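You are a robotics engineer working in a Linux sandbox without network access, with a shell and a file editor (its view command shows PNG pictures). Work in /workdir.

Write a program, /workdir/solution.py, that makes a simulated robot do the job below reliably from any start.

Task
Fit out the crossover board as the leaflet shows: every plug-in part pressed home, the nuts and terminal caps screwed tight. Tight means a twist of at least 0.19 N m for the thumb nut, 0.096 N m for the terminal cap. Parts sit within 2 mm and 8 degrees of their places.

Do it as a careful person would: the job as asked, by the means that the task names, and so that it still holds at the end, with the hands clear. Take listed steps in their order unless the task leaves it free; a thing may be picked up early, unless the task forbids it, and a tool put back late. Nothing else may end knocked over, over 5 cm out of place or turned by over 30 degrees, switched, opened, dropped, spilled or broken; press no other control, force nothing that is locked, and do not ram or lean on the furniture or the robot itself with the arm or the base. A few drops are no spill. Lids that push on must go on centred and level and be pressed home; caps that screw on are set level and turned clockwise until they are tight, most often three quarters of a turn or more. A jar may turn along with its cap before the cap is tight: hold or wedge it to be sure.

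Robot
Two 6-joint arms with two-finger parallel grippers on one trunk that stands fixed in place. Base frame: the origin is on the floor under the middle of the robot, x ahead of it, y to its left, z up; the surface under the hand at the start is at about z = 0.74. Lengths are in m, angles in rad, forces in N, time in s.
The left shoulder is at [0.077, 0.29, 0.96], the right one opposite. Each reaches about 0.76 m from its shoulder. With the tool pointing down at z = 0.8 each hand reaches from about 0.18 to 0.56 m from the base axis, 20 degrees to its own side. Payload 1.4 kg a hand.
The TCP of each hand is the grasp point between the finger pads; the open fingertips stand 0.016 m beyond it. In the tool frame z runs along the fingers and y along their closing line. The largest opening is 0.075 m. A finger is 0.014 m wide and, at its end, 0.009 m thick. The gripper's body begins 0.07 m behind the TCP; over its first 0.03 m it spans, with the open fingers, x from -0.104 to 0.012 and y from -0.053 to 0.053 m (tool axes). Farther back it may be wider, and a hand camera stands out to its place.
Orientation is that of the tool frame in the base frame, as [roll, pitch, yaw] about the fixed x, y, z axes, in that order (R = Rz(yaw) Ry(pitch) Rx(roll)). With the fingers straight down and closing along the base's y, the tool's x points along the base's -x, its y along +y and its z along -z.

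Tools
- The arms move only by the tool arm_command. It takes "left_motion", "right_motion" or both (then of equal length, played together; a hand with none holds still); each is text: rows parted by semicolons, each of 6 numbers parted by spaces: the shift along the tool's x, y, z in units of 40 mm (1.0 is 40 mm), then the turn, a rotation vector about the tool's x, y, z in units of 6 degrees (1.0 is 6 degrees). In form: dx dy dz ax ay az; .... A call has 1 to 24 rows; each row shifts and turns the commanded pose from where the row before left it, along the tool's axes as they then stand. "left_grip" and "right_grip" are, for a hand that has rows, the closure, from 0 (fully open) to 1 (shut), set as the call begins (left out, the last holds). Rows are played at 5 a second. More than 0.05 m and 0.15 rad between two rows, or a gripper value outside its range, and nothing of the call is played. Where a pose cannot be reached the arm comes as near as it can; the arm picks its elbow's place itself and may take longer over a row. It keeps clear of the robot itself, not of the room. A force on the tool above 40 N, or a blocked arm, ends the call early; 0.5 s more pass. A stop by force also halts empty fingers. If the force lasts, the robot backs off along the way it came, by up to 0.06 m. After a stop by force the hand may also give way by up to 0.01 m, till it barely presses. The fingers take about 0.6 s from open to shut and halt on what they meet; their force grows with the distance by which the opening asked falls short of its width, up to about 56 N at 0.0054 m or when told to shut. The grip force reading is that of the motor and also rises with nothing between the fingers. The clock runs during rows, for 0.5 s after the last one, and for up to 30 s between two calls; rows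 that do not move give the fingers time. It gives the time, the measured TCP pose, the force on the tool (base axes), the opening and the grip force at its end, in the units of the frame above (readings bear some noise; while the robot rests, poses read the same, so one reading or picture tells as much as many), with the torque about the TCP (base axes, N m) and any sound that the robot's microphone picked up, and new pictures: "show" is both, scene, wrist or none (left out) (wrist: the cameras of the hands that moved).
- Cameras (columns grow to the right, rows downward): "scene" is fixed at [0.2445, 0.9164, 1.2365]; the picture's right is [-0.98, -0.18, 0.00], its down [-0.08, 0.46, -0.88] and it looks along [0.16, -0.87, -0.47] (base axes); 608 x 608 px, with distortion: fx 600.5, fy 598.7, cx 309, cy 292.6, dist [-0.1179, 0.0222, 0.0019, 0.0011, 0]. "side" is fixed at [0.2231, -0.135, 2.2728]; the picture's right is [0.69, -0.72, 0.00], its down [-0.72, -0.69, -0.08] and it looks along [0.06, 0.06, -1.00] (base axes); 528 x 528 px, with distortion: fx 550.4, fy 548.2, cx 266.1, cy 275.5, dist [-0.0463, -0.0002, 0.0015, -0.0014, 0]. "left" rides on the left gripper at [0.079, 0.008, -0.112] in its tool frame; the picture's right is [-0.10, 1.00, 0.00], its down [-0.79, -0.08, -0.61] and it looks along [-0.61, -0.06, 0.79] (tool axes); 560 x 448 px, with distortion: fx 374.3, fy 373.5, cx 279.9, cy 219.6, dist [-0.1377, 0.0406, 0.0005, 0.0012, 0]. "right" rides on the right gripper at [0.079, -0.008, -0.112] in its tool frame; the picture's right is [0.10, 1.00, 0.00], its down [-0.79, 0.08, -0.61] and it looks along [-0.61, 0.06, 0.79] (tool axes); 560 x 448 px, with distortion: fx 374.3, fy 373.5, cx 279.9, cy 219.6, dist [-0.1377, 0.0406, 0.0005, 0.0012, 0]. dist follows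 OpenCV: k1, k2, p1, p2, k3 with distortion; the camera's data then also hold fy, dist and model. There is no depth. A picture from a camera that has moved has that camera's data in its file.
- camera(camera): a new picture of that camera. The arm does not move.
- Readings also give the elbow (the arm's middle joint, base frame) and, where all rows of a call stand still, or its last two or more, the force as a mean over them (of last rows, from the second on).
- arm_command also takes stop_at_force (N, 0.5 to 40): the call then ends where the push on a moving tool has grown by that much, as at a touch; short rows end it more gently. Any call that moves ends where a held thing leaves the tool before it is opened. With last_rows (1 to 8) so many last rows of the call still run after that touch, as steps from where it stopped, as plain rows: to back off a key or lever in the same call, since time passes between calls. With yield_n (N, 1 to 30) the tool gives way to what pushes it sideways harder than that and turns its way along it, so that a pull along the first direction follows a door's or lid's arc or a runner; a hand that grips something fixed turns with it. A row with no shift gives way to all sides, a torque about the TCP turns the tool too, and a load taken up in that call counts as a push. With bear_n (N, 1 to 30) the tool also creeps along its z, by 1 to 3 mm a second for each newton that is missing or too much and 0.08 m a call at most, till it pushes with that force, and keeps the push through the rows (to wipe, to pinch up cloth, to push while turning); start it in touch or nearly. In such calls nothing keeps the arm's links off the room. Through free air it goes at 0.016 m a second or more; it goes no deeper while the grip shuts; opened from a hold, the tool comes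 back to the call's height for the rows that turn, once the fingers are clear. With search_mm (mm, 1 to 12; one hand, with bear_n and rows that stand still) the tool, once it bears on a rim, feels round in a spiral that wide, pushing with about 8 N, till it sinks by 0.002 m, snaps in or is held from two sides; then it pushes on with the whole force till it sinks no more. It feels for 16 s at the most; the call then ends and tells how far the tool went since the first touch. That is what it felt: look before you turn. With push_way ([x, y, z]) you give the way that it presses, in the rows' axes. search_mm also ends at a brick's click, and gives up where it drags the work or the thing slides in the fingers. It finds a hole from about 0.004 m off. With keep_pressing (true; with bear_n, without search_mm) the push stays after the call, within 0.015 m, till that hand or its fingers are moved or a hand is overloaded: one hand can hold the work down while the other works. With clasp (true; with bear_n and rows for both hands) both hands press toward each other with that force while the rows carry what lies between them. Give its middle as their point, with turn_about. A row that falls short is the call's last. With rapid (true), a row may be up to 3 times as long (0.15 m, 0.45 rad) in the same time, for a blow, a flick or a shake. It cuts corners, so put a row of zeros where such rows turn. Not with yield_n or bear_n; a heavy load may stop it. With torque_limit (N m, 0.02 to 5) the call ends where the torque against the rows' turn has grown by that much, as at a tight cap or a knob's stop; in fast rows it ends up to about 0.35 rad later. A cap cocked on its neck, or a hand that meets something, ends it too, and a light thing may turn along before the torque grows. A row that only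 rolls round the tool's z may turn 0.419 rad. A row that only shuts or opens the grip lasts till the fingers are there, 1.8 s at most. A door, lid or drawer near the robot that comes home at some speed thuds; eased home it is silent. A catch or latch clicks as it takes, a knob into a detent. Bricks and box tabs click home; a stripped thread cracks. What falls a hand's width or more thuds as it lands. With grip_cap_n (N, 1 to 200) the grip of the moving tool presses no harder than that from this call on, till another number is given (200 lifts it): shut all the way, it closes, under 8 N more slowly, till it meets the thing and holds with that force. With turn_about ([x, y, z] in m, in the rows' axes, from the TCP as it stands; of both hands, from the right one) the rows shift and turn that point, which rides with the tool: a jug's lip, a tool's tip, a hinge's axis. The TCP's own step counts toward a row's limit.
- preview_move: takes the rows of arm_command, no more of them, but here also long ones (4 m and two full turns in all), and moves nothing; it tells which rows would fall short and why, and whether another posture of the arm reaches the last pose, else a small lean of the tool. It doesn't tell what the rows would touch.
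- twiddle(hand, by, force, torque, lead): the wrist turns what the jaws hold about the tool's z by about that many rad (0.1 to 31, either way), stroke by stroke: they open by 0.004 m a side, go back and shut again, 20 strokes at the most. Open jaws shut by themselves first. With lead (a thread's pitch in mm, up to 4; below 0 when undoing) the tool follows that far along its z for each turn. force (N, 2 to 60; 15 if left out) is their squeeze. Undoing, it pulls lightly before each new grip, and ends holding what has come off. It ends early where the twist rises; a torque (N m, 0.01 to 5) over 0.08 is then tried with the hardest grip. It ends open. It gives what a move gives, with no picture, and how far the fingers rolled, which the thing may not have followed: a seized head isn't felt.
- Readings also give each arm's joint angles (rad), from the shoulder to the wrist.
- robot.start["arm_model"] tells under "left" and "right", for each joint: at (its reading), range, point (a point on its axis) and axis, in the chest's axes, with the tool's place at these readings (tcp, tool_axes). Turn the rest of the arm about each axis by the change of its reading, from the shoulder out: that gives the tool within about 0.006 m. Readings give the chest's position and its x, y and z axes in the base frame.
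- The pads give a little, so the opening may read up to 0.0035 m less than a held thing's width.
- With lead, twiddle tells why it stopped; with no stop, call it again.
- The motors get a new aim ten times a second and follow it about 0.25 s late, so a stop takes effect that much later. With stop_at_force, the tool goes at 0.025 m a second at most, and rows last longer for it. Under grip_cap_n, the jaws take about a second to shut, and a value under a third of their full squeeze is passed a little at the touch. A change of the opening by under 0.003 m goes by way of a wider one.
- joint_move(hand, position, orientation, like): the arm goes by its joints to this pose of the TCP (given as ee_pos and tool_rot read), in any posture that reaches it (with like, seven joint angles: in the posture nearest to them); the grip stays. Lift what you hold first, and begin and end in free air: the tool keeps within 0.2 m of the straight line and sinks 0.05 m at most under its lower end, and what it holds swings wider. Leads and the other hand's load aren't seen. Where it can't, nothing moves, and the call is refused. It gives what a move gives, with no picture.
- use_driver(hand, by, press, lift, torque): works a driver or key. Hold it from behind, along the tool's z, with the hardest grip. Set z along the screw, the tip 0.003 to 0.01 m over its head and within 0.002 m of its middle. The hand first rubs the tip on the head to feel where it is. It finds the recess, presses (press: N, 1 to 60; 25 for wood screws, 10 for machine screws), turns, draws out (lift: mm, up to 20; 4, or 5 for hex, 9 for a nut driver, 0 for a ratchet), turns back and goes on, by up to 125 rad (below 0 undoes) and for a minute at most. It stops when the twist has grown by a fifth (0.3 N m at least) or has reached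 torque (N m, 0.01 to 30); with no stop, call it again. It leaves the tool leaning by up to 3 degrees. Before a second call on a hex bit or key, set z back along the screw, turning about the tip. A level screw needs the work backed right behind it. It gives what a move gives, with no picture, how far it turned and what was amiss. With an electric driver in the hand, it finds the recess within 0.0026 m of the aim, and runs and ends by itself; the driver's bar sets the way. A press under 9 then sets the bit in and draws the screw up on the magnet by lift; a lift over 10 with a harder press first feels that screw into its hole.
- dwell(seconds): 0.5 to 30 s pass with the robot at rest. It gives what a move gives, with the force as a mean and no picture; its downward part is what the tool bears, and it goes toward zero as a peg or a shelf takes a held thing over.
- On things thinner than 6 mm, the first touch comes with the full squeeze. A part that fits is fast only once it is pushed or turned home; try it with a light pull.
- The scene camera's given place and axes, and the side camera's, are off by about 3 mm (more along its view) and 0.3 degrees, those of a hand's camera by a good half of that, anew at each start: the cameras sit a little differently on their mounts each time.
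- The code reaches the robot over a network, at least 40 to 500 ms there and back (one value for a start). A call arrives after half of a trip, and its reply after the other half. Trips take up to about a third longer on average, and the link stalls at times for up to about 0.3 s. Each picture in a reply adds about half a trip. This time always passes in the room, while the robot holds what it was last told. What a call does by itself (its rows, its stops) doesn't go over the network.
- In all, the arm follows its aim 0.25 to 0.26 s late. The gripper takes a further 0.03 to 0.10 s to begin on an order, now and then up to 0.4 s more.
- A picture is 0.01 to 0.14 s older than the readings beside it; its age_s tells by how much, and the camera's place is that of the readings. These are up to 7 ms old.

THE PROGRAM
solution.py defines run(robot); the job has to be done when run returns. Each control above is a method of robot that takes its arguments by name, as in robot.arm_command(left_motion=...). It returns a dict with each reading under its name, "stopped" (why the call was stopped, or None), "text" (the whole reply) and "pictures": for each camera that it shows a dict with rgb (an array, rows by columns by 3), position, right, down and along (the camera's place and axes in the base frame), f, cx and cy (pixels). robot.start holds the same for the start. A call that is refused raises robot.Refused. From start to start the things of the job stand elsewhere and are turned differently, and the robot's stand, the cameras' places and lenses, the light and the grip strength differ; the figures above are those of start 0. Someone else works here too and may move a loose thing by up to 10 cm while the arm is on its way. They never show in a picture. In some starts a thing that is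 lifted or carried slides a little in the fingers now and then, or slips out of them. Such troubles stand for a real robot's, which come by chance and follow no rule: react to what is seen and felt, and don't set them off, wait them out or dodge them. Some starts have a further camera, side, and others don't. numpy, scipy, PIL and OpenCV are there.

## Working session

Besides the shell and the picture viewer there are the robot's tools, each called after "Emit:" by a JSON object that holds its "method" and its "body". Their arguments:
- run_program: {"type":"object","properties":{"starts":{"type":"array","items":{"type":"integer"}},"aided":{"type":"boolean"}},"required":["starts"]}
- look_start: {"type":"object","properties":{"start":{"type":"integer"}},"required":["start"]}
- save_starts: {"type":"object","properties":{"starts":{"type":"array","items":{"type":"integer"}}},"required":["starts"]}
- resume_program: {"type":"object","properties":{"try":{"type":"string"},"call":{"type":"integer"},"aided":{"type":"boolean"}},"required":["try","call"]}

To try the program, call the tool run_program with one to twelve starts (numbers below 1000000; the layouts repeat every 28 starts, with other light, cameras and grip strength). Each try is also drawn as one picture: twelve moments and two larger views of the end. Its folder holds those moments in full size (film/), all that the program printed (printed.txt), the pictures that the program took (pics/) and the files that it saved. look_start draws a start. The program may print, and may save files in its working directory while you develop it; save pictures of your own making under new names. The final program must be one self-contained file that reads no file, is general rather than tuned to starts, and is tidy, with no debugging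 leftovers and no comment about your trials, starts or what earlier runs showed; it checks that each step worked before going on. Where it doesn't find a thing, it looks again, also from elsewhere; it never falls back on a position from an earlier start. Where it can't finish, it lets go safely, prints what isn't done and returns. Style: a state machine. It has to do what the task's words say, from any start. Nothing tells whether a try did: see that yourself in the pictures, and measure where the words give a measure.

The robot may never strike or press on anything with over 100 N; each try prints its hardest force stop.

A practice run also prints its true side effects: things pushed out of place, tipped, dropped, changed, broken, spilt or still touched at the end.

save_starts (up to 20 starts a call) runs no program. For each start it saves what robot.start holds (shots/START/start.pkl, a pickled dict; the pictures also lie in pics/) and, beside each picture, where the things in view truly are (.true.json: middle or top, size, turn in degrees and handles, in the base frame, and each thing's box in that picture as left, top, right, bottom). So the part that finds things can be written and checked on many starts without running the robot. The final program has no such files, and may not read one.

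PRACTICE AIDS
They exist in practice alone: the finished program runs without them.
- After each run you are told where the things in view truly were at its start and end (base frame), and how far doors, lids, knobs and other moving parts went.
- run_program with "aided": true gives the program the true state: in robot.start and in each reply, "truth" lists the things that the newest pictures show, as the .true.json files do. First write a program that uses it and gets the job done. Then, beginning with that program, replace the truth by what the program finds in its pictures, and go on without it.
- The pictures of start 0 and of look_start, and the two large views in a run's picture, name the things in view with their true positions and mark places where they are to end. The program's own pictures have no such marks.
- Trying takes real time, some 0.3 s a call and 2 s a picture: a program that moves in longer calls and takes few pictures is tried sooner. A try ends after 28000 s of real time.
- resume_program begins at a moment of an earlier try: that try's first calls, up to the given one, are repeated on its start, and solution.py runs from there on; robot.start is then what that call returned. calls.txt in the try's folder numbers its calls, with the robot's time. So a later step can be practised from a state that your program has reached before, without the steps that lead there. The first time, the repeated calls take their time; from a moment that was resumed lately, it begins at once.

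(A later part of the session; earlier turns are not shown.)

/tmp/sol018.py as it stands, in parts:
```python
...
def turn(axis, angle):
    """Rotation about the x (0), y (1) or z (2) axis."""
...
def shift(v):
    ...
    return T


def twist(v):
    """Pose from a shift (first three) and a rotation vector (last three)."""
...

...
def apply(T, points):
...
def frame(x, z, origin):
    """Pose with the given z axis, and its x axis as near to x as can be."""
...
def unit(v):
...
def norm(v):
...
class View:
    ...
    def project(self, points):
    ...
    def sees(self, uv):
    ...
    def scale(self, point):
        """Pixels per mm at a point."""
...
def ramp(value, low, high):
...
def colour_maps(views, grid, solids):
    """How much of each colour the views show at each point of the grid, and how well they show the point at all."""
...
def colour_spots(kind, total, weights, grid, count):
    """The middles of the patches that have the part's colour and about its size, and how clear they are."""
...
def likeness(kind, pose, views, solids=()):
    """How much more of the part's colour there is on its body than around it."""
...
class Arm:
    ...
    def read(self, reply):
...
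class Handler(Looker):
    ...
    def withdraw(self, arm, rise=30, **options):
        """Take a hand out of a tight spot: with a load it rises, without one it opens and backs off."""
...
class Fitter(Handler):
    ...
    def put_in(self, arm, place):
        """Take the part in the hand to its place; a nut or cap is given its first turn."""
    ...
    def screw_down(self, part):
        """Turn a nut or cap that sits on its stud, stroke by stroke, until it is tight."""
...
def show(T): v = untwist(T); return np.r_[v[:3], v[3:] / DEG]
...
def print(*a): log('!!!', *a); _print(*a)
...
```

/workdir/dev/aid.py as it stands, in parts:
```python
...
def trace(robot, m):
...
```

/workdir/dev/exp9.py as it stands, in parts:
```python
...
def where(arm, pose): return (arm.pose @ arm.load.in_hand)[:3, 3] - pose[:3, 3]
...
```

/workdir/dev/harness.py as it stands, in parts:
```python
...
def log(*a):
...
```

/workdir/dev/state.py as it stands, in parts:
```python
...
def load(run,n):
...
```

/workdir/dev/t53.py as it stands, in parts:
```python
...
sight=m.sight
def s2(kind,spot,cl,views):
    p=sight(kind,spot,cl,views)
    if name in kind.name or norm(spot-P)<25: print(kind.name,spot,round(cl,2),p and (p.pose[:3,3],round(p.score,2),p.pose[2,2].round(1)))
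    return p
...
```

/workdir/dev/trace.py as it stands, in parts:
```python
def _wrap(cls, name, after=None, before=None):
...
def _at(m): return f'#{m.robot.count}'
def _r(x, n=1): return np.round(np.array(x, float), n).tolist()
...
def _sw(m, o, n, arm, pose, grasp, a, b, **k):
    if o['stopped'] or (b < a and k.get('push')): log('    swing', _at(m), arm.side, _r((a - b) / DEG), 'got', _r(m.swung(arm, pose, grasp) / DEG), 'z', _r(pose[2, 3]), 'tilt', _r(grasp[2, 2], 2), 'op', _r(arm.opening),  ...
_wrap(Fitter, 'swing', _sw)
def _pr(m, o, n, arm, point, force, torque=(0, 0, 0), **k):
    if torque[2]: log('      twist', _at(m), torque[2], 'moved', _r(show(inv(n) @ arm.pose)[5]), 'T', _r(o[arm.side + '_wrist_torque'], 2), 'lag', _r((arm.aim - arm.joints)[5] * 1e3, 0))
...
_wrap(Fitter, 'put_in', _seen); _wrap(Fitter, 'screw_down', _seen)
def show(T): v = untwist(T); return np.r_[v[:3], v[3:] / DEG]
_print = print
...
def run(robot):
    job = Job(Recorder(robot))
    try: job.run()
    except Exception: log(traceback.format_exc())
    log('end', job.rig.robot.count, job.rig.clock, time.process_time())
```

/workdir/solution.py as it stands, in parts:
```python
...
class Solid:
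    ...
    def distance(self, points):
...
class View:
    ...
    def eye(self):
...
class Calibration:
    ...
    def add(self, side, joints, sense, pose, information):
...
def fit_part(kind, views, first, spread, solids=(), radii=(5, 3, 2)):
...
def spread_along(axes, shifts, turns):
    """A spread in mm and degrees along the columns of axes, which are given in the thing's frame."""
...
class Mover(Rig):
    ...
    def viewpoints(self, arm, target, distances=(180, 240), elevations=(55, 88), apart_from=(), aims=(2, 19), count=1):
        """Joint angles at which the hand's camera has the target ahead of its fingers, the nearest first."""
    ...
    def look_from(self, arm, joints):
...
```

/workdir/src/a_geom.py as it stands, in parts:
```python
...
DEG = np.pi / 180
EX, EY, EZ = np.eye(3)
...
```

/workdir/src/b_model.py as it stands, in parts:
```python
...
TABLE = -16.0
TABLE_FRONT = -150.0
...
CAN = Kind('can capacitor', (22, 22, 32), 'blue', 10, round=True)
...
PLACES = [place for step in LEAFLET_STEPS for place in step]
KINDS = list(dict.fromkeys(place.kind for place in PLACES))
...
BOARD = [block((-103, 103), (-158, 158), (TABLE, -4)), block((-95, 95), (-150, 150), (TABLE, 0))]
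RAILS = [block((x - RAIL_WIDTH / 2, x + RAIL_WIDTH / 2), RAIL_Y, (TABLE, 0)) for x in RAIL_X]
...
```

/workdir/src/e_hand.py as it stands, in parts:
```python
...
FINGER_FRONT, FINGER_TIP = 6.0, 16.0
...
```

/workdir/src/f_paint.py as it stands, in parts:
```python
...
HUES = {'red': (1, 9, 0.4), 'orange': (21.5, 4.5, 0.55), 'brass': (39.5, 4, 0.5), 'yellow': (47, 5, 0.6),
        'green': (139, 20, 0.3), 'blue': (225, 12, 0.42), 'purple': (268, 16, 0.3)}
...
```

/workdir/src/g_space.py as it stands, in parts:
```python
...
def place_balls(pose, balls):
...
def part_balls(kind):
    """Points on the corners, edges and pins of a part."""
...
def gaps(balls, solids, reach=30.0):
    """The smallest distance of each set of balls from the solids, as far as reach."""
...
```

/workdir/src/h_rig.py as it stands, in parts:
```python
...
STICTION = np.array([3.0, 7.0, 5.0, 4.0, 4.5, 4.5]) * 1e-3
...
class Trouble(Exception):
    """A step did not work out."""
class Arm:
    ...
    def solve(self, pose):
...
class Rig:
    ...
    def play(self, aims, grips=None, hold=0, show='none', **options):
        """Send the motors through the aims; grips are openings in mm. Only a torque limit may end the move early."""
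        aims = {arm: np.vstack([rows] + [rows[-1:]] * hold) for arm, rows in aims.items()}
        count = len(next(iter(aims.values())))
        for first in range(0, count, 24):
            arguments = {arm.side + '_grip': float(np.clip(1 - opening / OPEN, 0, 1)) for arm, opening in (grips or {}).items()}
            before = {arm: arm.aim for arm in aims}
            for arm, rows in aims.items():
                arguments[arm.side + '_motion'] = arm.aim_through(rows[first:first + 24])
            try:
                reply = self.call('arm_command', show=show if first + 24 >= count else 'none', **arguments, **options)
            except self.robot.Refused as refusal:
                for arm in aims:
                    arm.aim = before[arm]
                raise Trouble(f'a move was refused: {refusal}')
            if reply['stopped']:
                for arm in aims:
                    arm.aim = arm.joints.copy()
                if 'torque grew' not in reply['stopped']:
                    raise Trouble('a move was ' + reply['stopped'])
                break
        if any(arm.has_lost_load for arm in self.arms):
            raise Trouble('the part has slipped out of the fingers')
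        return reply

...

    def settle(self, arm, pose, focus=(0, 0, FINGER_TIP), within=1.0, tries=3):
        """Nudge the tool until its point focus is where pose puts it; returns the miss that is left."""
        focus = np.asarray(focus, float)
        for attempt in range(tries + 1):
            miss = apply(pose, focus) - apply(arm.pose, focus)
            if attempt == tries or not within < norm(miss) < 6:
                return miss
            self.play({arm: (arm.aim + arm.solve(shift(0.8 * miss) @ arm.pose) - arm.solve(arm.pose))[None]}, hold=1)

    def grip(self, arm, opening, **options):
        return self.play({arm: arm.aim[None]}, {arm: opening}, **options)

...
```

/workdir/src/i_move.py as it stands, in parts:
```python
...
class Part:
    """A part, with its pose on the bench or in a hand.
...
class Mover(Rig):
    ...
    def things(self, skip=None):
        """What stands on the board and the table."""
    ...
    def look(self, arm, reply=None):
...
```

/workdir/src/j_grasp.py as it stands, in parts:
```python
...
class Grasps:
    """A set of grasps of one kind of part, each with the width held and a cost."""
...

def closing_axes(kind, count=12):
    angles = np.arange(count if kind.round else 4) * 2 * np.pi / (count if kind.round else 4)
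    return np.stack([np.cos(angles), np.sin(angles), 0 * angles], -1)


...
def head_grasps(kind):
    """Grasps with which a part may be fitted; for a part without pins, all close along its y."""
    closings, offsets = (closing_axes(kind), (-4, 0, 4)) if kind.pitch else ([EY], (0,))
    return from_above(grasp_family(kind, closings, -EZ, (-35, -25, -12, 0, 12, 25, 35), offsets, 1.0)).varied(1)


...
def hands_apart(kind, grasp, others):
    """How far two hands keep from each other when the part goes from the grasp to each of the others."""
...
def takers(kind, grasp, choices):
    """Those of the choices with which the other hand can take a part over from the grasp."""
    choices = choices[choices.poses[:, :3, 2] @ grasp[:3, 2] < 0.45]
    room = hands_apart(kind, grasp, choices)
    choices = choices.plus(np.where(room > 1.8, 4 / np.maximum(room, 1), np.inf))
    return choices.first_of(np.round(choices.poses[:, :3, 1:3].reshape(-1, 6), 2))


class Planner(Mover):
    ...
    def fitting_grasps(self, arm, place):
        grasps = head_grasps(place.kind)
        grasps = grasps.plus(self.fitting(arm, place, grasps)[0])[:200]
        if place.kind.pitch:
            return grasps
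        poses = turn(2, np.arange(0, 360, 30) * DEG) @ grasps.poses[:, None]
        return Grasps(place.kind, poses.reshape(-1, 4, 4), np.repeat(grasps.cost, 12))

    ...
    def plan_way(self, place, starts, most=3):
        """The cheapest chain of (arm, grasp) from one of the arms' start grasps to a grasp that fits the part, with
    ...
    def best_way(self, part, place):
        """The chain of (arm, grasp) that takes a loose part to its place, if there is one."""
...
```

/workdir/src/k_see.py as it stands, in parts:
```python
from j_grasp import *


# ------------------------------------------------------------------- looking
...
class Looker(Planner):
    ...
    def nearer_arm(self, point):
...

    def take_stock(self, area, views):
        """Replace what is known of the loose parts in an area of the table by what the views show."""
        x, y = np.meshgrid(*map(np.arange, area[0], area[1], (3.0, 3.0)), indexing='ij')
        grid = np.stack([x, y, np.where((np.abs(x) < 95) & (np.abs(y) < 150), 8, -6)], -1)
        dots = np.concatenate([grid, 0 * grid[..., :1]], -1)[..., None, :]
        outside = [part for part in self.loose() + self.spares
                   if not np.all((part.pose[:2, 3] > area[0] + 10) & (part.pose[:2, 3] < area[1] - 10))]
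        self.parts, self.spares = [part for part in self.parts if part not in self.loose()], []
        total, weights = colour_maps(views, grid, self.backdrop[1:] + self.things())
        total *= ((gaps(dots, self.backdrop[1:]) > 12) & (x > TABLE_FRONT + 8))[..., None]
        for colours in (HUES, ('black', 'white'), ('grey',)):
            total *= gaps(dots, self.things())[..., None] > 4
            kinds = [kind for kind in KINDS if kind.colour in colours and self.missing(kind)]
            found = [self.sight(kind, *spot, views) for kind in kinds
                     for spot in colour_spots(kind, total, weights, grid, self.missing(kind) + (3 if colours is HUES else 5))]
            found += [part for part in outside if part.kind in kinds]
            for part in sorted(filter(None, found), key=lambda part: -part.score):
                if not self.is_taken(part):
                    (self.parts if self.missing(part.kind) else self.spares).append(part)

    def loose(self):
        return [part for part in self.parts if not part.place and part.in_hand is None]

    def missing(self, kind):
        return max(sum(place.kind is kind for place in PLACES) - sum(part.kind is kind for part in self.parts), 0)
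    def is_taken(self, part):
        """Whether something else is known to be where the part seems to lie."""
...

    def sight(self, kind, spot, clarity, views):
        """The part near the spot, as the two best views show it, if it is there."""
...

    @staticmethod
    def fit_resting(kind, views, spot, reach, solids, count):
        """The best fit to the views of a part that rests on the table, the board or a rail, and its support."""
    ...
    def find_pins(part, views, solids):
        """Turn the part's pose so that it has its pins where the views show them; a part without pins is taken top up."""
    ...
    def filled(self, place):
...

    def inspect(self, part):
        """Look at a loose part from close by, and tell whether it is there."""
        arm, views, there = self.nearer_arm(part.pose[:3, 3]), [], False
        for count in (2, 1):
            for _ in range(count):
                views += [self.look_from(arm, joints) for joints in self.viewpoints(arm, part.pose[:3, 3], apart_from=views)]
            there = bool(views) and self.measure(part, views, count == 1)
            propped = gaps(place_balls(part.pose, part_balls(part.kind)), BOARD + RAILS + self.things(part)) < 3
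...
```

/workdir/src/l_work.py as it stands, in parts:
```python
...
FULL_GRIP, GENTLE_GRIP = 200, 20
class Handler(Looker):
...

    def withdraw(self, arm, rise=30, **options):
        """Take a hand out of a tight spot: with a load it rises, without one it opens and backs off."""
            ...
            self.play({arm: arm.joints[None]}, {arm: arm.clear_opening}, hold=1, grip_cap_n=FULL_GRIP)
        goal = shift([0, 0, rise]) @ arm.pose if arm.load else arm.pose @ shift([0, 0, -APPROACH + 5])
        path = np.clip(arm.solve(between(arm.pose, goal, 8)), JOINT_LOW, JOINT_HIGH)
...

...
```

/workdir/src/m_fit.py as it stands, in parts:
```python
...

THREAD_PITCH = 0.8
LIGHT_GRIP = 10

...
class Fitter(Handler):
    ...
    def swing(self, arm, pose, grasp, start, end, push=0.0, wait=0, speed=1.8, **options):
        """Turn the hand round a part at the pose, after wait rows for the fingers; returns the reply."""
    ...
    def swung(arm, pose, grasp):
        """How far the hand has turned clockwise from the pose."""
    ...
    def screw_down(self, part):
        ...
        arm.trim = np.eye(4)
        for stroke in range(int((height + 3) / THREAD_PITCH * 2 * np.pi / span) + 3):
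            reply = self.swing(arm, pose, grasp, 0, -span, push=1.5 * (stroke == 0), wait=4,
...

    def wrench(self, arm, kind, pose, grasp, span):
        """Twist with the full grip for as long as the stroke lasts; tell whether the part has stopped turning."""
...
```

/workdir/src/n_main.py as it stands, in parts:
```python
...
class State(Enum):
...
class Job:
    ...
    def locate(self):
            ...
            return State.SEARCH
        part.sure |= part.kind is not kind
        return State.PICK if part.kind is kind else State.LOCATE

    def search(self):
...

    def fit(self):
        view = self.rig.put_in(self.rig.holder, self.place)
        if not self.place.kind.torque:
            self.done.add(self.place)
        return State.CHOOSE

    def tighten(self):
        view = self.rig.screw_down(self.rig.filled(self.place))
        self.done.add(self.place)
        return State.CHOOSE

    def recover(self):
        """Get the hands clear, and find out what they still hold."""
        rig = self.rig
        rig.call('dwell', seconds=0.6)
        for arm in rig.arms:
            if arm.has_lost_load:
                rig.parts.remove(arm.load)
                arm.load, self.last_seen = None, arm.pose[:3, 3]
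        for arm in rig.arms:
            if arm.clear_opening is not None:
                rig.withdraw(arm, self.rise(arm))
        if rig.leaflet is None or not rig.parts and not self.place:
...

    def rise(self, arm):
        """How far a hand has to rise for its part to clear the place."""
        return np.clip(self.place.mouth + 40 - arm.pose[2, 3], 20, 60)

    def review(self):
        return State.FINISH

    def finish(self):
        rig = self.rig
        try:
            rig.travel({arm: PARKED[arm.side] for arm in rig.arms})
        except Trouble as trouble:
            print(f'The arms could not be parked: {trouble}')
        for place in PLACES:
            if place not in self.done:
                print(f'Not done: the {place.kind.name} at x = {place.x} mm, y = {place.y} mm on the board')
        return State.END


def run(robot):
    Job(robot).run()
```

```bash
cd /workdir; cat > dev/ed.py <<'E'
def sub(f,a,b,n=1):
    f='/workdir/'+(f if '/' in f else 'src/'+f)
    s=open(f).read(); assert s.count(a)==n,(f,a,s.count(a))
    open(f,'w').write(s.replace(a,b))
def between(f,a,b,new):
    f='/workdir/'+(f if '/' in f else 'src/'+f)
    s=open(f).read(); i=s.index(a); j=s.index(b,i+1) if b else len(s)
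    open(f,'w').write(s[:i]+new+s[j:])
E
cd dev; python - <<'E'
from ed import *
between('k_see.py','    def take_stock','    def loose','''    def take_stock(self, area, views):
        """Replace what is known of the loose parts in an area of the table by what the views show."""
        x, y = np.meshgrid(*map(np.arange, area[0], area[1], (3.0, 3.0)), indexing='ij')
        grid = np.stack([x, y, np.where((np.abs(x) < 95) & (np.abs(y) < 150), 8, -6)], -1)
        dots = np.concatenate([grid, 0 * grid[..., :1]], -1)[..., None, :]
        known = self.loose() + self.spares
        inside = [part for part in known if np.all((part.pose[:2, 3] > area[0] + 10) & (part.pose[:2, 3] < area[1] - 10))]
        self.parts, self.spares = [part for part in self.parts if part not in known], []
        total, weights = colour_maps(views, grid, self.backdrop[1:] + self.things())
        total *= ((gaps(dots, self.backdrop[1:]) > 12) & (x > TABLE_FRONT + 8))[..., None]
        for colours, count in product((HUES, ('black', 'white'), ('grey',)), (2, 5)):
            total *= gaps(dots, self.things())[..., None] > 4
            kinds = [kind for kind in KINDS if kind.colour in colours and self.missing(kind)]
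            spots = [(kind, *spot) for kind in kinds
                     for spot in colour_spots(kind, total, weights, grid, self.missing(kind) + (3 if colours is HUES else 5))]
            spots += [(part.kind, part.pose[:3, 3], 0.5) for part in inside if part.kind in kinds
                      and not any(kind is part.kind and norm((spot - part.pose[:3, 3])[:2]) < 6 for kind, spot, _ in spots)]
            found = [self.sight(*spot, views, count) for spot in spots]
            found += [part for part in known if part.kind in kinds and part not in inside + self.spares]
            for part in sorted(filter(None, found), key=lambda part: -part.score):
                if not self.is_taken(part):
                    (self.parts if self.missing(part.kind) else self.spares).append(part)

''')
between('k_see.py','    def sight','    @staticmethod\n    def fit_resting','''    def sight(self, kind, spot, clarity, views, count):
        """The part near the spot, if it is there, as the best two of the count nearest views show it."""
        ring, solids = spot + norm(kind.half) * np.array([EX, EY, -EX, -EY]), BOARD + RAILS + self.things()
        merits = [view.sees(view.project(ring)).mean() ** 2 * view.scale(spot) * unit(view.eye - spot)[2] ** 2 for view in views]
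        fits = []
        for view in [views[k] for k in np.argsort(merits)[::-1][:count] if merits[k] > 0.2]:
            pose, support = self.fit_resting(kind, [view], spot, 13 if kind.colour == 'grey' else 9, solids, 2)
            fits.append((support, likeness(kind, pose, [view], solids), pose, view))
        if not fits:
            return None
        fits = sorted(fits, key=lambda fit: -fit[0] - fit[1])[:2]
        support, colour = np.mean([fit[:2] for fit in fits], 0)
        part = Part(kind, max(fits, key=lambda fit: fit[0])[2], support + colour + clarity, support < 0.64)
        self.find_pins(part, [fit[3] for fit in fits], solids)
        return part if support > 0.3 and colour > 0.15 and support + colour > 0.62 else None

''')
sub('k_see.py','from j_grasp import *\n','from j_grasp import *\nfrom itertools import product\n')
sub('dev/t53.py','def s2(kind,spot,cl,views):\n    p=sight(kind,spot,cl,views)','def s2(kind,spot,cl,views,n):\n    p=sight(kind,spot,cl,views,n)')
E
(time python t53.py 018_start14 338take_stock 'red term' -10 -332) 2>&1 | cut -c1-900 & (time python t53.py 018_start14 45take_stock 'nut' -117 -114) 2>&1 | cut -c1-900 > /tmp/o2.txt; wait; cat /tmp/o2.txt
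```

```text
red terminal cap [ 88. 310.  -6.] 0.82 (array([ 93.94, 303.75,  -4.57]), np.float64(1.92), np.float64(0.0))
red terminal cap [-98. 385.  -6.] 0.79 (array([-96.25, 387.6 ,  -5.89]), np.float64(1.76), np.float64(-0.0))
red terminal cap [ 82. 292.  -6.] 0.74 (array([ 90.1 , 296.51,  -5.87]), np.float64(1.74), np.float64(-0.0))
red terminal cap [-104.  403.   -6.] 0.69 (array([-95.3 , 393.97,  -5.19]), np.float64(1.54), np.float64(-0.0))
film capacitor [ -11. -332.   -6.] 0.51 (array([  -7.19, -335.64,   -0.05]), np.float64(1.73), np.float64(0.0))
red terminal cap [ -10.39 -332.15   -6.58] 0.5 (array([ -10.12, -332.25,   -6.35]), np.float64(2.1), np.float64(1.0))
[('link plug', array([162.,  28.])), ('tweeter fuse', array([106., 190.])), ('film capacitor', array([ 89., 302.])), ('power resistor', array([-119.,  345.])), ('film capacitor', array([-101.,  392.])), ('can capacitor', array([172., 276.])), ('box capacitor', array([-128.,  -42.])), ('red terminal cap', array([ -10., -332.])), ('thumb nut', array([-117., -114.])), ('cement resistor', array([ 90., 402.])), ('cement resistor', array([-81., 480.])), ('black terminal cap', array([ 163., -177.])), ('load plug', array([-97., 255.]))]
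spares [('black terminal cap', array([ 31., 170.]), np.float64(1.47)), ('black terminal cap', array([-76., 238.]), np.float64(1.45)), ('cement resistor', array([-80., 119.]), np.float64(1.25)), ('black terminal cap', array([  7., 161.]), np.float64(1.19)), ('cement resistor', array([-27., -36.]), np.float64(1.04))]

real	0m23.413s
user	0m16.625s
sys	0m0.380s
thumb nut [ -62. -332.   -6.] 0.8 (array([ -62.55, -333.38,  -10.  ]), np.float64(2.5), np.float64(1.0))
thumb nut [  46. -260.   -6.] 0.79 (array([  45.62, -261.01,   -9.49]), np.float64(2.49), np.float64(1.0))
thumb nut [-113. -116.   -6.] 0.39 None
thumb nut [-113. -116.   -6.] 0.39 (array([-116.86, -114.65,   -9.55]), np.float64(2.01), np.float64(1.0))
[('small coil', array([ -30., -204.])), ('box capacitor', array([-128.,  -43.])), ('thumb nut', array([ -63., -333.])), ('link plug', array([161.,  28.])), ('thumb nut', array([  46., -261.])), ('can capacitor', array([172., 274.])), ('power resistor', array([-120.,  346.])), ('film capacitor', array([ 88., 302.])), ('film capacitor', array([-102.,  391.])), ('red terminal cap', array([ -10., -332.])), ('tweeter fuse', array([106., 191.])), ('thumb nut', array([-117., -115.])), ('large coil', array([ -14., -502.])), ('medium coil', array([  75., -341.])), ('black terminal cap', array([ 163., -177.])), ('cement resistor', array([ 92., 403.])), ('cement resistor', array([-83., 481.])), ('load plug', array([-97., 254.]))]
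spares [('tweeter fuse', array([ -18., -480.]), np.float64(1.09)), ('cement resistor', array([ -82., -137.]), np.float64(1.54)), ('medium coil', array([ -80., -132.]), np.float64(1.26)), ('load plug', array([  85., -374.]), np.float64(1.1)), ('load plug', array([236.,  24.]), np.float64(1.03))]

real	0m27.838s
user	0m18.878s
sys	0m0.477s
```

```bash
cd /workdir/dev; sed -n 462,512p ../runs/018_start14/log.txt | cut -c1-200; cat > t55.py <<'E'
from state import *
from n_main import *
import time
np.set_printoptions(precision=2,suppress=True,linewidth=200)
m=load('018_start14',342)
place=[p for p in PLACES if p.kind is CAN][0]
m.parts=[]
for p in PLACES[:PLACES.index(place)]:
    q=Part(p.kind,p.pose);q.place=p;m.parts.append(q)
for arm in m.arms:
    t=time.process_time();g=m.fitting_grasps(arm,place);print(arm.side,len(head_grasps(CAN)),len(g),np.unique(np.round(np.arctan2(g.poses[:,1,1],g.poses[:,0,1])/DEG),return_counts=True),g.cost[[0,-1]],time.process_time()-t)
rng=np.random.default_rng(1)
for k in range(int(sys.argv[1])):
    pose=shift([rng.uniform(-100,150),rng.uniform(200,420),TABLE+11])@turn(2,rng.uniform(0,7))@turn(1,np.pi/2)@turn(2,rng.uniform(0,7))
    part=Part(CAN,pose)
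    if gaps(place_balls(pose,part_balls(CAN)),BOARD+RAILS)<2: continue
    t=time.process_time();w=m.best_way(part,place)
    if not w: print('no way',pose[:3,3]);continue
    arm,g=w[0];g=turn(2,rng.uniform(0,7))@g@twist(rng.normal(0,1,6)*[.5,0,.5,0,DEG,0])
    t1=time.process_time();w2,c=m.plan_way(place,{arm:Grasps(CAN,g[None])})
    print(len(w),g[:3,2],g[:3,3],'->',w2 and [(a.side,h[:3,2].round(1).tolist()) for a,h in w2],round(c,1),round(t1-t,1),round(time.process_time()-t1,1),flush=True)
E
python t55.py 14
```

```text
    measure can capacitor 2 True [172.6, 274.9, -6.3] up [0.91, 0.41, -0.01] score 1.53  
#717 t2091 cpu426 PICK 
    pick left closing [-0.41, 0.91, 0.0] z [-0.91, -0.41, 0.01] at [7.7, 3.4, 8.9] down -1.0
    refit #718 0.66 [-0.0, 0.1, -0.5, 1.0, 0.4, -0.0]
    took #723 left [22.0, 22.0] 19.6
    refit #724 0.64 [-0.6, -0.2, -1.4, 1.9, -4.5, -0.0]
#724 t2103 cpu427 EXAMINE 
    refit #725 0.68 [2.9, -0.5, -0.0, -2.4, 6.7, 1.2]
    refit #726 0.65 [-0.7, -0.2, -0.3, 0.1, 0.4, 0.0]
    refit #728 0.72 [1.6, 1.4, -0.6, -1.6, 2.7, -0.1]
    refit #729 0.71 [-0.1, -0.2, 0.0, -0.2, 0.7, 0.0]
    examined [-0.8, -0.4, -0.3, -0.2, 1.1, -5.5]
#729 t2116 cpu428 DECIDE 
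#729 t2116 cpu429 SET_DOWN 
    refit #732 0.66 [-0.4, -0.3, -0.6, 0.6, -0.9, 0.0]
    release left off [-48.6, -87.5, -28.9] tool x [1.0, 0.0, 0.1] z [0.1, -0.01, -1.0]
    laid [-44.6, -211.5, -7.4]
#736 t2133 cpu431 LOCATE can capacitor
    measure can capacitor 2 True [-44.4, -211.7, -6.2] up [-0.44, 0.9, 0.01] score 1.67  
#740 t2144 cpu432 PICK 
    pick left closing [-0.9, -0.44, -0.0] z [0.43, -0.89, 0.16] at [-4.4, 9.1, 10.5] down -0.98
    refit #743 0.69 [0.2, -0.1, 0.7, 0.0, -0.4, -0.0]
    settle #745 [-0.0, -2.4, 7.1]
!!! PICK: the fingers have met something
#745 t2160 cpu438 RECOVER 
#747 t2163 cpu438 LOCATE can capacitor
    measure can capacitor 2 True [-44.8, -211.9, -5.4] up [0.77, 0.64, 0.01] score 1.57 rough 
    measure can capacitor 3 True [-44.7, -211.9, -5.7] up [0.84, 0.53, 0.04] score 1.68  
#752 t2176 cpu441 PICK 
    pick left closing [-0.53, 0.85, -0.0] z [-0.84, -0.53, 0.13] at [9.6, 6.1, 7.6] down -0.98
    refit #755 0.69 [0.2, -0.8, 2.2, -1.3, -0.9, -0.1]
    took #762 left [22.0, 22.0] 20.3
    refit #763 0.65 [-0.3, -0.2, -1.4, 3.9, -5.1, 0.0]
#763 t2202 cpu448 EXAMINE 
    refit #765 0.77 [0.2, 1.8, -0.9, -3.7, 6.3, -0.0]
    refit #766 0.74 [-0.7, -0.2, -0.1, 0.2, 0.6, -0.0]
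    refit #767 0.68 [2.2, 1.4, -0.7, -3.1, 5.5, -0.1]
    refit #768 0.73 [-0.3, -0.3, -0.1, 0.3, 0.1, 0.0]
    examined [-1.0, -0.5, -0.2, 0.5, 0.7, 1.1]
#768 t2214 cpu450 DECIDE 
    pass closing [-0.87, -0.5, 0.0] z [0.0, 0.0, -1.0] at [0.0, 0.0, 21.3]
    refit #771 0.73 [-0.2, -0.0, 0.1, -0.2, 0.6, -0.0]
    refit #771 0.69 [2.8, 0.9, -0.2, -0.6, 0.9, 0.0]
    took #780 right [22.0, 22.0] 20.0
    refit #782 0.66 [-1.1, 0.3, -0.7, -4.0, -2.2, -0.0]
#782 t2233 cpu451 DECIDE 
#782 t2233 cpu451 FIT 
    refit #784 0.69 [-0.1, 0.4, -0.9, -0.4, -0.6, 0.0]
    touch #785 aim [0.0, 0.0, 0.0] got [-0.2, 0.3, 0.3] z 6.6
      press False [-2.0, 0.4, 0.7] z 2.4 F [0.3, 0.2, 15.0]
    touch #787 aim [0.6, -0.1, 1.9] got [-0.4, -0.0, 2.1] z 6.4
left 660 200 (array([-150., -120.,  -90.,  -60.,  -30.,    0.,   30.,   60.,   90.,  120.,  150.,  180.]), array([15, 13, 16, 20, 21, 15, 15, 13, 16, 20, 21, 15])) [0.57 1.05] 0.2807009280000001
right 660 200 (array([-150., -120.,  -90.,  -60.,  -30.,    0.,   30.,   60.,   90.,  120.,  150.,  180.]), array([19, 19, 20, 13,  9, 20, 19, 19, 20, 13,  9, 20])) [0.55 1.03] 0.14699502099999995
2 [ 0.99 -0.13  0.  ] [-7.46  1.    8.06] -> None inf 0.8 0.5
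2 [-0.46  0.89  0.01] [ 3.28 -6.36  6.3 ] -> [('left', [-0.5, 0.9, 0.0]), ('right', [0.0, 0.0, -1.0])] 6.2 0.7 0.5
2 [-0.99  0.17 -0.01] [  6.1   -1.06 -11.62] -> [('left', [-1.0, 0.2, -0.0]), ('right', [0.0, 0.0, -1.0])] 5.3 1.2 0.8
```

```bash
cd /workdir/dev; python - <<'E'
from ed import *
sub('j_grasp.py',"closings, offsets = (closing_axes(kind), (-4, 0, 4))","closings, offsets = (closing_axes(kind, 36), (-4, 0, 4))")
sub('j_grasp.py',"def closing_axes(kind, count=12):","def closing_axes(kind, count):")
sub('j_grasp.py',"[0])[:200]\n        if place.kind.pitch:","[0])[:700]\n        if place.kind.pitch:")
sub('dev/t55.py',"rng.uniform(-100,150),rng.uniform(200,420)","rng.uniform(-120,180),rng.uniform(-420,480)")
E
python t55.py 30
```

```text
left 1980 700 (array([-170., -160., -150., -140., -130., -120., -110., -100.,  -90.,  -80.,  -70.,  -60.,  -50.,  -40.,  -30.,  -20.,  -10.,    0.,   10.,   20.,   30.,   40.,   50.,   60.,   70.,   80.,   90.,
        100.,  110.,  120.,  130.,  140.,  150.,  160.,  170.,  180.]), array([17, 17, 17, 17, 17, 17, 17, 17, 18, 22, 23, 24, 21, 21, 23, 23, 22, 17, 17, 17, 17, 17, 17, 17, 17, 17, 18, 22, 23, 24, 21, 21, 23, 23, 22, 17])) [0.56 1.09] 0.9405589020000003
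right 1980 700 (array([-170., -160., -150., -140., -130., -120., -110., -100.,  -90.,  -80.,  -70.,  -60.,  -50.,  -40.,  -30.,  -20.,  -10.,    0.,   10.,   20.,   30.,   40.,   50.,   60.,   70.,   80.,   90.,
        100.,  110.,  120.,  130.,  140.,  150.,  160.,  170.,  180.]), array([18, 23, 23, 23, 19, 23, 23, 23, 23, 23, 22, 17, 12, 12, 12, 13, 18, 23, 18, 23, 23, 23, 19, 23, 23, 23, 23, 23, 22, 17, 12, 12, 12, 13, 18, 23])) [0.55 1.11] 0.6065202539999999
2 [ 0.11 -0.97  0.2 ] [-1.3  11.58 -8.29] -> [('right', [0.1, -1.0, 0.2]), ('left', [0.0, -0.2, -1.0])] 6.3 15.6 1.8
2 [-0.28 -0.96 -0.01] [1.73 6.01 9.11] -> [('left', [-0.3, -1.0, -0.0]), ('right', [0.2, -0.0, -1.0])] 6.7 2.1 1.6
2 [-0.93 -0.35 -0.02] [7.16 2.72 9.05] -> None inf 1.8 1.6
2 [-0.42  0.91 -0.02] [  5.   -10.75  -2.56] -> [('left', [-0.4, 0.9, -0.0]), ('right', [-0.2, -0.1, -1.0])] 6.2 15.0 1.3
2 [0.44 0.9  0.01] [ -5.54 -11.17   6.13] -> [('right', [0.4, 0.9, 0.0]), ('left', [-0.2, 0.1, -1.0])] 6.3 1.7 1.4
2 [-0.36 -0.91  0.18] [  2.96   7.51 -14.24] -> [('right', [-0.4, -0.9, 0.2]), ('left', [-0.1, -0.2, -1.0])] 6.1 20.1 1.5
2 [-0.75  0.66  0.01] [ 8.88 -7.9  -8.83] -> [('right', [-0.7, 0.7, 0.0]), ('left', [0.0, 0.0, -1.0])] 5.4 2.2 1.8
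2 [0.98 0.09 0.19] [ -8.53  -0.82 -10.48] -> [('right', [1.0, 0.1, 0.2]), ('left', [0.2, 0.0, -1.0])] 6.9 15.5 1.6
2 [ 0.84 -0.53 -0.1 ] [-6.34  4.02  6.18] -> [('left', [0.8, -0.5, -0.1]), ('right', [0.0, 0.0, -1.0])] 6.2 2.6 1.5
2 [ 0.41 -0.89  0.21] [ -3.55   7.65 -10.65] -> [('left', [0.4, -0.9, 0.2]), ('right', [0.1, -0.2, -1.0])] 6.6 2.8 1.5
2 [-0.43 -0.9  -0.  ] [3.16 6.6  9.08] -> [('right', [-0.4, -0.9, -0.0]), ('left', [-0.2, 0.1, -1.0])] 6.6 1.7 1.5
2 [-0.04 -0.98  0.19] [  0.46  11.85 -14.23] -> [('left', [-0.0, -1.0, 0.2]), ('right', [0.0, -0.2, -1.0])] 5.5 2.9 1.7
2 [-0.42  0.9   0.09] [  5.57 -11.95  -8.62] -> [('right', [-0.4, 0.9, 0.1]), ('left', [-0.1, 0.2, -1.0])] 6.4 5.1 1.6
2 [0.74 0.67 0.01] [-5.01 -4.54  6.02] -> [('right', [0.7, 0.7, 0.0]), ('left', [0.0, 0.0, -1.0])] 6.2 2.1 1.6
2 [-0.95 -0.32 -0.01] [6.05 2.03 8.99] -> None inf 1.9 1.3
2 [ 0.75 -0.67 -0.01] [-5.58  4.98 -9.22] -> [('right', [0.7, -0.7, -0.0]), ('left', [0.0, 0.0, -1.0])] 5.4 5.0 2.0
2 [0.99 0.12 0.08] [-13.    -1.55  -7.43] -> [('right', [1.0, 0.1, 0.1]), ('left', [0.2, 0.0, -1.0])] 6.3 8.9 1.4
2 [-0.12  0.97  0.19] [  1.05  -8.36 -10.45] -> [('left', [-0.1, 1.0, 0.2]), ('right', [-0.0, 0.2, -1.0])] 6.6 7.8 1.5
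```

```bash
cd /workdir/dev; cat > t56.py <<'E'
from state import *
from n_main import *
import time
np.set_printoptions(precision=2,suppress=True,linewidth=200)
m=load('018_start14',342)
place=[p for p in PLACES if p.kind is CAN][0]
m.parts=[]
for p in PLACES[:PLACES.index(place)]:
    q=Part(p.kind,p.pose);q.place=p;m.parts.append(q)
F=m.fitting_grasps(m.arms[1],place)
for sx in (1,-1):
  for z in (-12,-9,-6,-3,0,3,6,9,12):
    out=[]
    for roll in (0,2.5,5):
      for tilt in (0,3,-3):
        g=turn(2,roll*DEG)@frame(sx*EZ,-EX,[7.5,0,z])@turn(1,tilt*DEG)
        c=F[F.poses[:,:3,2]@g[:3,2]<.45];r=hands_apart(CAN,g,c);out.append(r.max())
    print(sx,z,np.array(out),c.poses[r.argmax(),:3,2],c.poses[r.argmax(),:3,3],c.poses[r.argmax(),:3,0])
E
python t56.py
```

```text
1 -12 [11.19 11.5  10.65 11.3  11.89 10.59 11.1  11.82 10.4 ] [ 0.   -0.21 -0.98] [ 0.    0.31 20.7 ] [ 0.    0.98 -0.21]
1 -9 [8.56 8.98 7.85 8.37 8.9  7.92 8.16 8.86 7.46] [-0.04  0.2  -0.98] [ 0.05 -0.31 20.7 ] [ 0.17 -0.96 -0.21]
1 -6 [5.88 6.19 5.38 5.8  6.21 5.21 5.86 6.02 5.61] [ 0.04 -0.2  -0.98] [-0.05  0.31 20.7 ] [-0.17  0.96 -0.21]
1 -3 [4.21 4.36 4.04 3.91 3.67 3.82 3.56 3.89 3.24] [ 0.    0.21 -0.98] [-0.   -0.31 20.7 ] [-0.   -0.98 -0.21]
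1 0 [4.   4.   4.   3.21 3.34 3.07 2.69 2.69 2.69] [-0.04  0.2  -0.98] [ 0.55 -3.14 14.98] [ 0.17 -0.96 -0.21]
1 3 [4.   4.   4.   3.05 3.04 3.07 2.69 2.69 2.69] [-0.04  0.2  -0.98] [ 0.55 -3.14 14.98] [ 0.17 -0.96 -0.21]
1 6 [4.   4.   3.91 3.05 3.04 3.07 2.53 2.53 2.53] [ 0.    0.21 -0.98] [-0.   -0.31 20.7 ] [-0.   -0.98 -0.21]
1 9 [1.82 2.   1.14 1.82 2.04 1.82 2.53 2.53 2.44] [ 0.04 -0.2  -0.98] [-0.05  0.31 20.7 ] [-0.17  0.96 -0.21]
1 12 [ 0.52  1.14 -0.09  0.97  1.44  0.36  0.9   1.63  0.18] [ 0.    0.21 -0.98] [-0.   -0.31 20.7 ] [-0.   -0.98 -0.21]
-1 -12 [-1.79 -2.2  -1.24 -1.83 -2.21 -2.1  -1.96 -2.17 -1.88] [ 0.18 -0.1  -0.98] [-0.27  0.16 20.7 ] [ 0.85 -0.49  0.21]
-1 -9 [-2.39 -2.75 -1.86 -2.03 -2.39 -2.72 -2.68 -2.45 -2.78] [ 0.16 -0.13 -0.98] [-2.44  2.05 14.98] [ 0.75 -0.63  0.21]
-1 -6 [-2.99 -2.75 -2.41 -3.12 -2.39 -2.71 -2.88 -2.85 -2.64] [ 0.16 -0.13 -0.98] [-0.24  0.2  20.7 ] [ 0.75 -0.63  0.21]
-1 -3 [-3.   -2.95 -2.57 -3.22 -2.6  -2.69 -2.88 -2.7  -2.72] [ 0.16 -0.13 -0.98] [-0.24  0.2  20.7 ] [ 0.75 -0.63  0.21]
-1 0 [-3.   -3.22 -2.72 -3.22 -3.13 -2.85 -3.28 -3.32 -2.87] [ 0.16 -0.13 -0.98] [-0.24  0.2  20.7 ] [ 0.75 -0.63  0.21]
-1 3 [-3.34 -3.46 -3.19 -3.22 -3.17 -3.02 -3.29 -3.33 -3.03] [ 0.16 -0.13 -0.98] [-0.24  0.2  20.7 ] [ 0.75 -0.63  0.21]
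-1 6 [-3.39 -3.39 -2.88 -3.21 -3.22 -3.44 -3.21 -3.21 -3.39] [ 0.2  -0.04 -0.98] [-2.52  0.44 12.05] [ 0.96 -0.17  0.21]
-1 9 [-2.95 -3.39 -2.93 -3.53 -3.48 -2.86 -3.22 -3.56 -3.51] [ 0.2  -0.07 -0.98] [-1.82  0.66  9.11] [ 0.92 -0.33  0.21]
-1 12 [-2.47 -2.41 -2.56 -2.61 -3.23 -2.24 -2.78 -2.93 -2.67] [ 0.18 -0.1  -0.98] [-1.68  0.97  9.11] [ 0.85 -0.49  0.21]
```

```bash
cd /workdir/dev; python - <<'E'
from ed import *
sub('j_grasp.py',"np.where(room > 1.8, 4 / np.maximum(room, 1), np.inf))","np.where(room > 1.5, 4 / np.maximum(room, 1) + 2 * ramp(room, 3, 1.5), np.inf))")
E
python t55.py 30 | tail -n +5 | cut -c1-150
```

```text
2 [ 0.11 -0.97  0.2 ] [-1.3  11.58 -8.29] -> [('right', [0.1, -1.0, 0.2]), ('left', [0.0, -0.2, -1.0])] 6.5 15.8 1.7
2 [-0.28 -0.96 -0.01] [1.73 6.01 6.11] -> [('left', [-0.3, -1.0, -0.0]), ('right', [0.2, -0.0, -1.0])] 6.6 2.6 1.7
2 [-0.93 -0.35 -0.02] [7.16 2.72 6.05] -> [('right', [-0.9, -0.4, -0.0]), ('left', [0.0, 0.0, -1.0])] 6.0 2.5 1.6
2 [-0.42  0.91 -0.02] [  5.   -10.75  -2.56] -> [('left', [-0.4, 0.9, -0.0]), ('right', [-0.2, -0.1, -1.0])] 6.2 15.2 1.7
2 [0.44 0.9  0.01] [ -5.54 -11.17   6.13] -> [('right', [0.4, 0.9, 0.0]), ('left', [-0.2, 0.1, -1.0])] 6.4 2.1 1.6
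2 [-0.37 -0.93 -0.08] [3.41 8.65 4.27] -> [('right', [-0.4, -0.9, -0.1]), ('left', [0.0, 0.0, -1.0])] 6.1 23.2 1.7
2 [-0.75  0.66  0.01] [ 8.88 -7.9  -8.83] -> [('right', [-0.7, 0.7, 0.0]), ('left', [0.0, 0.0, -1.0])] 5.4 2.4 2.0
2 [0.98 0.09 0.19] [ -8.53  -0.82 -10.48] -> [('right', [1.0, 0.1, 0.2]), ('left', [0.2, 0.0, -1.0])] 8.3 15.8 1.5
2 [ 0.84 -0.53 -0.1 ] [-6.34  4.02  6.18] -> [('left', [0.8, -0.5, -0.1]), ('right', [0.0, 0.0, -1.0])] 6.2 2.6 1.5
2 [ 0.39 -0.85  0.36] [ -3.6    7.75 -12.52] -> [('left', [0.4, -0.8, 0.4]), ('right', [0.1, -0.2, -1.0])] 5.8 8.1 1.4
2 [-0.43 -0.9  -0.  ] [3.16 6.6  6.08] -> [('right', [-0.4, -0.9, -0.0]), ('left', [0.2, -0.1, -1.0])] 6.8 1.9 1.4
2 [-0.04 -0.98  0.19] [  0.46  11.85 -14.23] -> [('left', [-0.0, -1.0, 0.2]), ('right', [0.0, -0.2, -1.0])] 5.5 2.4 1.5
2 [-0.42  0.9   0.09] [  5.57 -11.95  -8.62] -> [('right', [-0.4, 0.9, 0.1]), ('left', [-0.1, 0.2, -1.0])] 6.6 4.8 1.5
2 [0.74 0.67 0.01] [-5.01 -4.54  6.02] -> [('right', [0.7, 0.7, 0.0]), ('left', [0.0, 0.0, -1.0])] 6.2 2.3 1.5
2 [-0.95 -0.32 -0.01] [6.05 2.03 5.99] -> [('left', [-0.9, -0.3, -0.0]), ('right', [0.0, 0.0, -1.0])] 6.0 2.3 1.4
2 [ 0.75 -0.67 -0.01] [-5.58  4.98 -9.22] -> [('right', [0.7, -0.7, -0.0]), ('left', [0.0, 0.0, -1.0])] 5.4 4.2 1.3
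2 [0.99 0.12 0.08] [-13.    -1.55  -7.43] -> [('right', [1.0, 0.1, 0.1]), ('left', [0.2, 0.0, -1.0])] 6.3 7.4 1.4
2 [-0.12  0.97  0.19] [  1.05  -8.36 -10.45] -> [('left', [-0.1, 1.0, 0.2]), ('right', [-0.0, 0.2, -1.0])] 7.5 8.3 1.7
```

```bash
cd /workdir/dev; python - <<'E'
from ed import *
between('h_rig.py','    def settle','    def grip','''    def settle(self, arm, pose):
        """Nudge the fingertips, never by much more than the joints' friction, to where the tool pose puts them.

        Returns the miss that is left."""
        for allowed in (1, 1, 1, 3, 3, np.inf):
            miss = apply(pose, FINGER_TIP * EZ) - apply(arm.pose, FINGER_TIP * EZ)
            if norm(miss) < allowed:
                return miss
            slack = arm.aim - arm.joints + arm.solve(shift(0.8 * miss) @ arm.pose) - arm.solve(arm.pose)
            self.play({arm: arm.joints + np.clip(slack, -3.5 * STICTION, 3.5 * STICTION)[None]}, hold=1)

''')
sub('h_rig.py',"""                if 'torque grew' not in reply['stopped']:""","""                if not ('torque_limit' in options and any(why in reply['stopped'] for why in ('torque grew', 'left the tool'))):""")
between('m_fit.py','    def wrench',None,'''    def wrench(self, arm, pose, grasp, span, torque):
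        """Twist slowly with the full grip for as long as the stroke lasts; tell whether the part stands up to the torque."""
        self.grip(arm, 0, grip_cap_n=FULL_GRIP, hold=2)
        angle, stopped = self.swung(arm, pose, grasp), False
        for _ in range(8):
            if angle > span - 10 * DEG:
                break
            stops = self.swing(arm, pose, grasp, -angle, -min(angle + 40 * DEG, span), speed=0.25, torque_limit=torque)['stopped']
            before, angle = angle, self.swung(arm, pose, grasp)
            if stopped and stops and angle - before < 6 * DEG:
                return True
            stopped = bool(stops)
        return False
''')
between('m_fit.py','        for stroke in range(int','    def wrench','''        torque = 1.6 * kind.torque + 0.1
        for stroke in range(int((height + 3) / kind.lead * 2 * np.pi / span) + 3):
            reply = self.swing(arm, pose, grasp, 0, -span, push=1.5 * (stroke == 0), wait=4,
                               grips={arm: 0}, grip_cap_n=LIGHT_GRIP, torque_limit=0.1)
            if arm.opening < kind.size[0] - 5:
                raise Trouble(f'the {kind.name} is not on its stud')
            if reply['stopped'] or height < -1:
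                if self.wrench(arm, pose, grasp, span, torque):
                    part.pose = place.pose
                    return self.look(arm, self.withdraw(arm, show='wrist'))
                torque = max(0.9 * torque, 1.4 * kind.torque)
            angle = self.swung(arm, pose, grasp)
            height -= kind.lead * angle / (2 * np.pi)
            part.pose = pose = shift([0, 0, max(height, 0)]) @ seat
            self.swing(arm, pose, grasp, -angle, 0, wait=2, grips={arm: wide})
        raise Trouble(f'the {kind.name} does not get tight')

''')
sub('m_fit.py',"THREAD_PITCH = 0.8\n","")
E
grep -n "settle\|focus" ../src/*.py
```

```text
../src/h_rig.py:192:    def settle(self, arm, pose):
../src/l_work.py:41:            if norm(self.settle(arm, tool @ shift([0, 0, -back]))) > 4.5:
```

```bash
cd /workdir/dev; python - <<'E'
from ed import *
# seeing
sub('k_see.py','''    def inspect(self, part):
        """Look at a loose part from close by, and tell whether it is there."""
        arm, views, there = self.nearer_arm(part.pose[:3, 3]), [], False
        for count in (2, 1):
            for _ in range(count):
                views += [self.look_from(arm, joints) for joints in self.viewpoints(arm, part.pose[:3, 3], apart_from=views)]
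''','''    def look_closely(self, point, count, views=()):
        """The views, and count more of a point from other sides."""
        arm, views = self.nearer_arm(point), list(views)
        for _ in range(count):
            views += [self.look_from(arm, joints) for joints in self.viewpoints(arm, point, apart_from=views)]
        return views

    def is_seated(self, part, views):
        """Whether the views bear out that a part is where it was put."""
        kind, solids = part.kind, BOARD + self.things(part)
        pose, support, _ = fit_part(kind, views, part.pose, spread_along(np.eye(4), [1, 1, 3], [1, 1, 2]), solids)
        off = (pose - part.pose)[:3, 3]
        coloured = kind.colour not in HUES or likeness(kind, pose, views, solids) > 0.15
        return support > 0.45 and norm(off[:2]) < 2 and abs(off[2]) < 2.5 and coloured

    def confirm(self, part, views):
        """Whether a part is where it was put, as the views or else fresh ones show."""
        return self.is_seated(part, views) or self.is_seated(part, self.look_closely(part.pose[:3, 3], 3))

    def inspect(self, part):
        """Look at a loose part from close by, and tell whether it is there."""
        views, there = [], False
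        for count in (2, 1):
            views = self.look_closely(part.pose[:3, 3], count, views)
''')
# rise
sub('l_work.py','''    def withdraw(self, arm, rise=30, **options):''','''    def rise(self, arm):
        """How far a hand has to rise for its part to be clear of the things next to it."""
        balls = place_balls(arm.pose @ arm.load.in_hand, part_balls(arm.load.kind))
        middle = np.append(balls[:, :2].mean(0), balls[:, 2].min())
        tops = [(solid.centre + solid.extent)[2] for solid in self.things() if solid.distance(middle) < 12]
        return max([30] + [top + 10 - middle[2] for top in tops])

    def withdraw(self, arm, **options):''')
sub('l_work.py',"shift([0, 0, rise]) @ arm.pose if arm.load","shift([0, 0, self.rise(arm)]) @ arm.pose if arm.load")
sub('n_main.py',"rig.withdraw(arm, self.rise(arm))","rig.withdraw(arm)")
between('n_main.py','    def rise','    def finish','''    def review(self):
        """Look the board over, and give each place that is still open another chance."""
        rig, self.reviews = self.rig, self.reviews + 1
        if self.reviews > 2:
            return State.FINISH
        for y in (100, 0, -100):
            views = rig.look_closely(np.array([0, y, 15]), 2)
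            for part in [part for part in rig.parts if part.place in self.done and abs(np.clip(part.place.y, -100, 100) - y) <= 50]:
                if not rig.confirm(part, views):
                    print(f'REVIEW: the {part.kind.name} is not in its place')
                    self.reopen(part)
        self.failures.clear()
        return State.FINISH if self.done.issuperset(PLACES) else State.CHOOSE

    def reopen(self, part):
        self.done.discard(part.place)
        part.place, part.rough = None, True

''')
between('n_main.py','    def fit(self)','    def recover','''    def fit(self):
        self.check(self.rig.put_in(self.rig.holder, self.place))
        if not self.place.kind.torque:
            self.done.add(self.place)
        return State.CHOOSE

    def tighten(self):
        self.part = part = self.rig.filled(self.place)
        if self.failures[self.place]:
            self.check(*self.rig.look_closely(part.pose[:3, 3], 2))
        self.check(self.rig.screw_down(part))
        self.done.add(self.place)
        return State.CHOOSE

    def check(self, *views):
        if not self.rig.confirm(self.part, views):
            self.reopen(self.part)
            raise Trouble(f'the {self.part.kind.name} does not sit as it should')

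''')
sub('n_main.py','''        part.sure |= part.kind is not kind
        return State.PICK if part.kind is kind else State.LOCATE
''','''        if part.kind is not kind:
            part.sure = True
            return State.LOCATE
        off = (part.pose - self.place.pose)[:3, 3]
        if norm(off[:2]) > 2 or part.pose[2, 2] < 0.99 or off[2] > (self.place.lift - 2 if kind.torque else 2):
            return State.PICK
        part.place, part.rough = self.place, False
        if not kind.torque:
            self.done.add(self.place)
        return State.CHOOSE
''')
between('dev/trace.py','def _pr(','def show(T)','''def _wr(m, o, n, arm, pose, grasp, span, torque): log('      wrench', _at(m), o, _r(torque, 2), 'F', _r(arm.squeeze))
_wrap(Fitter, 'wrench', _wr)
def _seen(m, o, n, part, views):
    solids = BOARD + m.things(part)
    pose, s, _ = fit_part(part.kind, views, part.pose, spread_along(np.eye(4), [1, 1, 3], [1, 1, 2]), solids)
    log('    seen', part.kind.name[:6], o, len(views), _r(s, 2), _r(likeness(part.kind, pose, views, solids), 2), _r(pose[:3, 3] - part.pose[:3, 3]), 'h', _r(part.pose[2, 3] - part.place.pose[2, 3]))
_wrap(Looker, 'is_seated', _seen)
def _hover(m, o, n, arm, view, solids): m.learned = o
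_wrap(Rig, 'learn', _hover)
_wrap(Fitter, 'find_way_in', before=lambda m, arm, place, pose: log('    hover', arm.side, 'learned', m.learned, 'trim', _r(show(arm.trim)), 'tool z', _r(arm.pose[:3, 2], 2)))
''')
sub('dev/trace.py',"    log('end', job.rig.robot.count, job.rig.clock, time.process_time())","    import resource; log('end', job.rig.robot.count, job.rig.clock, time.process_time(), resource.getrusage(resource.RUSAGE_SELF).ru_maxrss // 1024, 'MB')")
sub('dev/trace.py',"except Exception: log(traceback.format_exc())","except Exception: log(traceback.format_exc()); _print('CRASH')")
sub('dev/trace.py',"if o['stopped'] or (b < a and k.get('push')):","if o['stopped'] or (b < a and (k.get('push') or k.get('speed'))):")
E
cd ..; python dev/build.py dev/harness.py dev/trace.py; python -m pyflakes solution.py 2>&1 | head; sed -n '/def finish/,/return State.END/p' src/n_main.py
```

```text
2737 lines
python3.13: No module named pyflakes
    def finish(self):
        rig = self.rig
        try:
            rig.travel({arm: PARKED[arm.side] for arm in rig.arms})
        except Trouble as trouble:
            print(f'The arms could not be parked: {trouble}')
        for place in PLACES:
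            if place not in self.done:
                print(f'Not done: the {place.kind.name} at x = {place.x} mm, y = {place.y} mm on the board')
        return State.END
```

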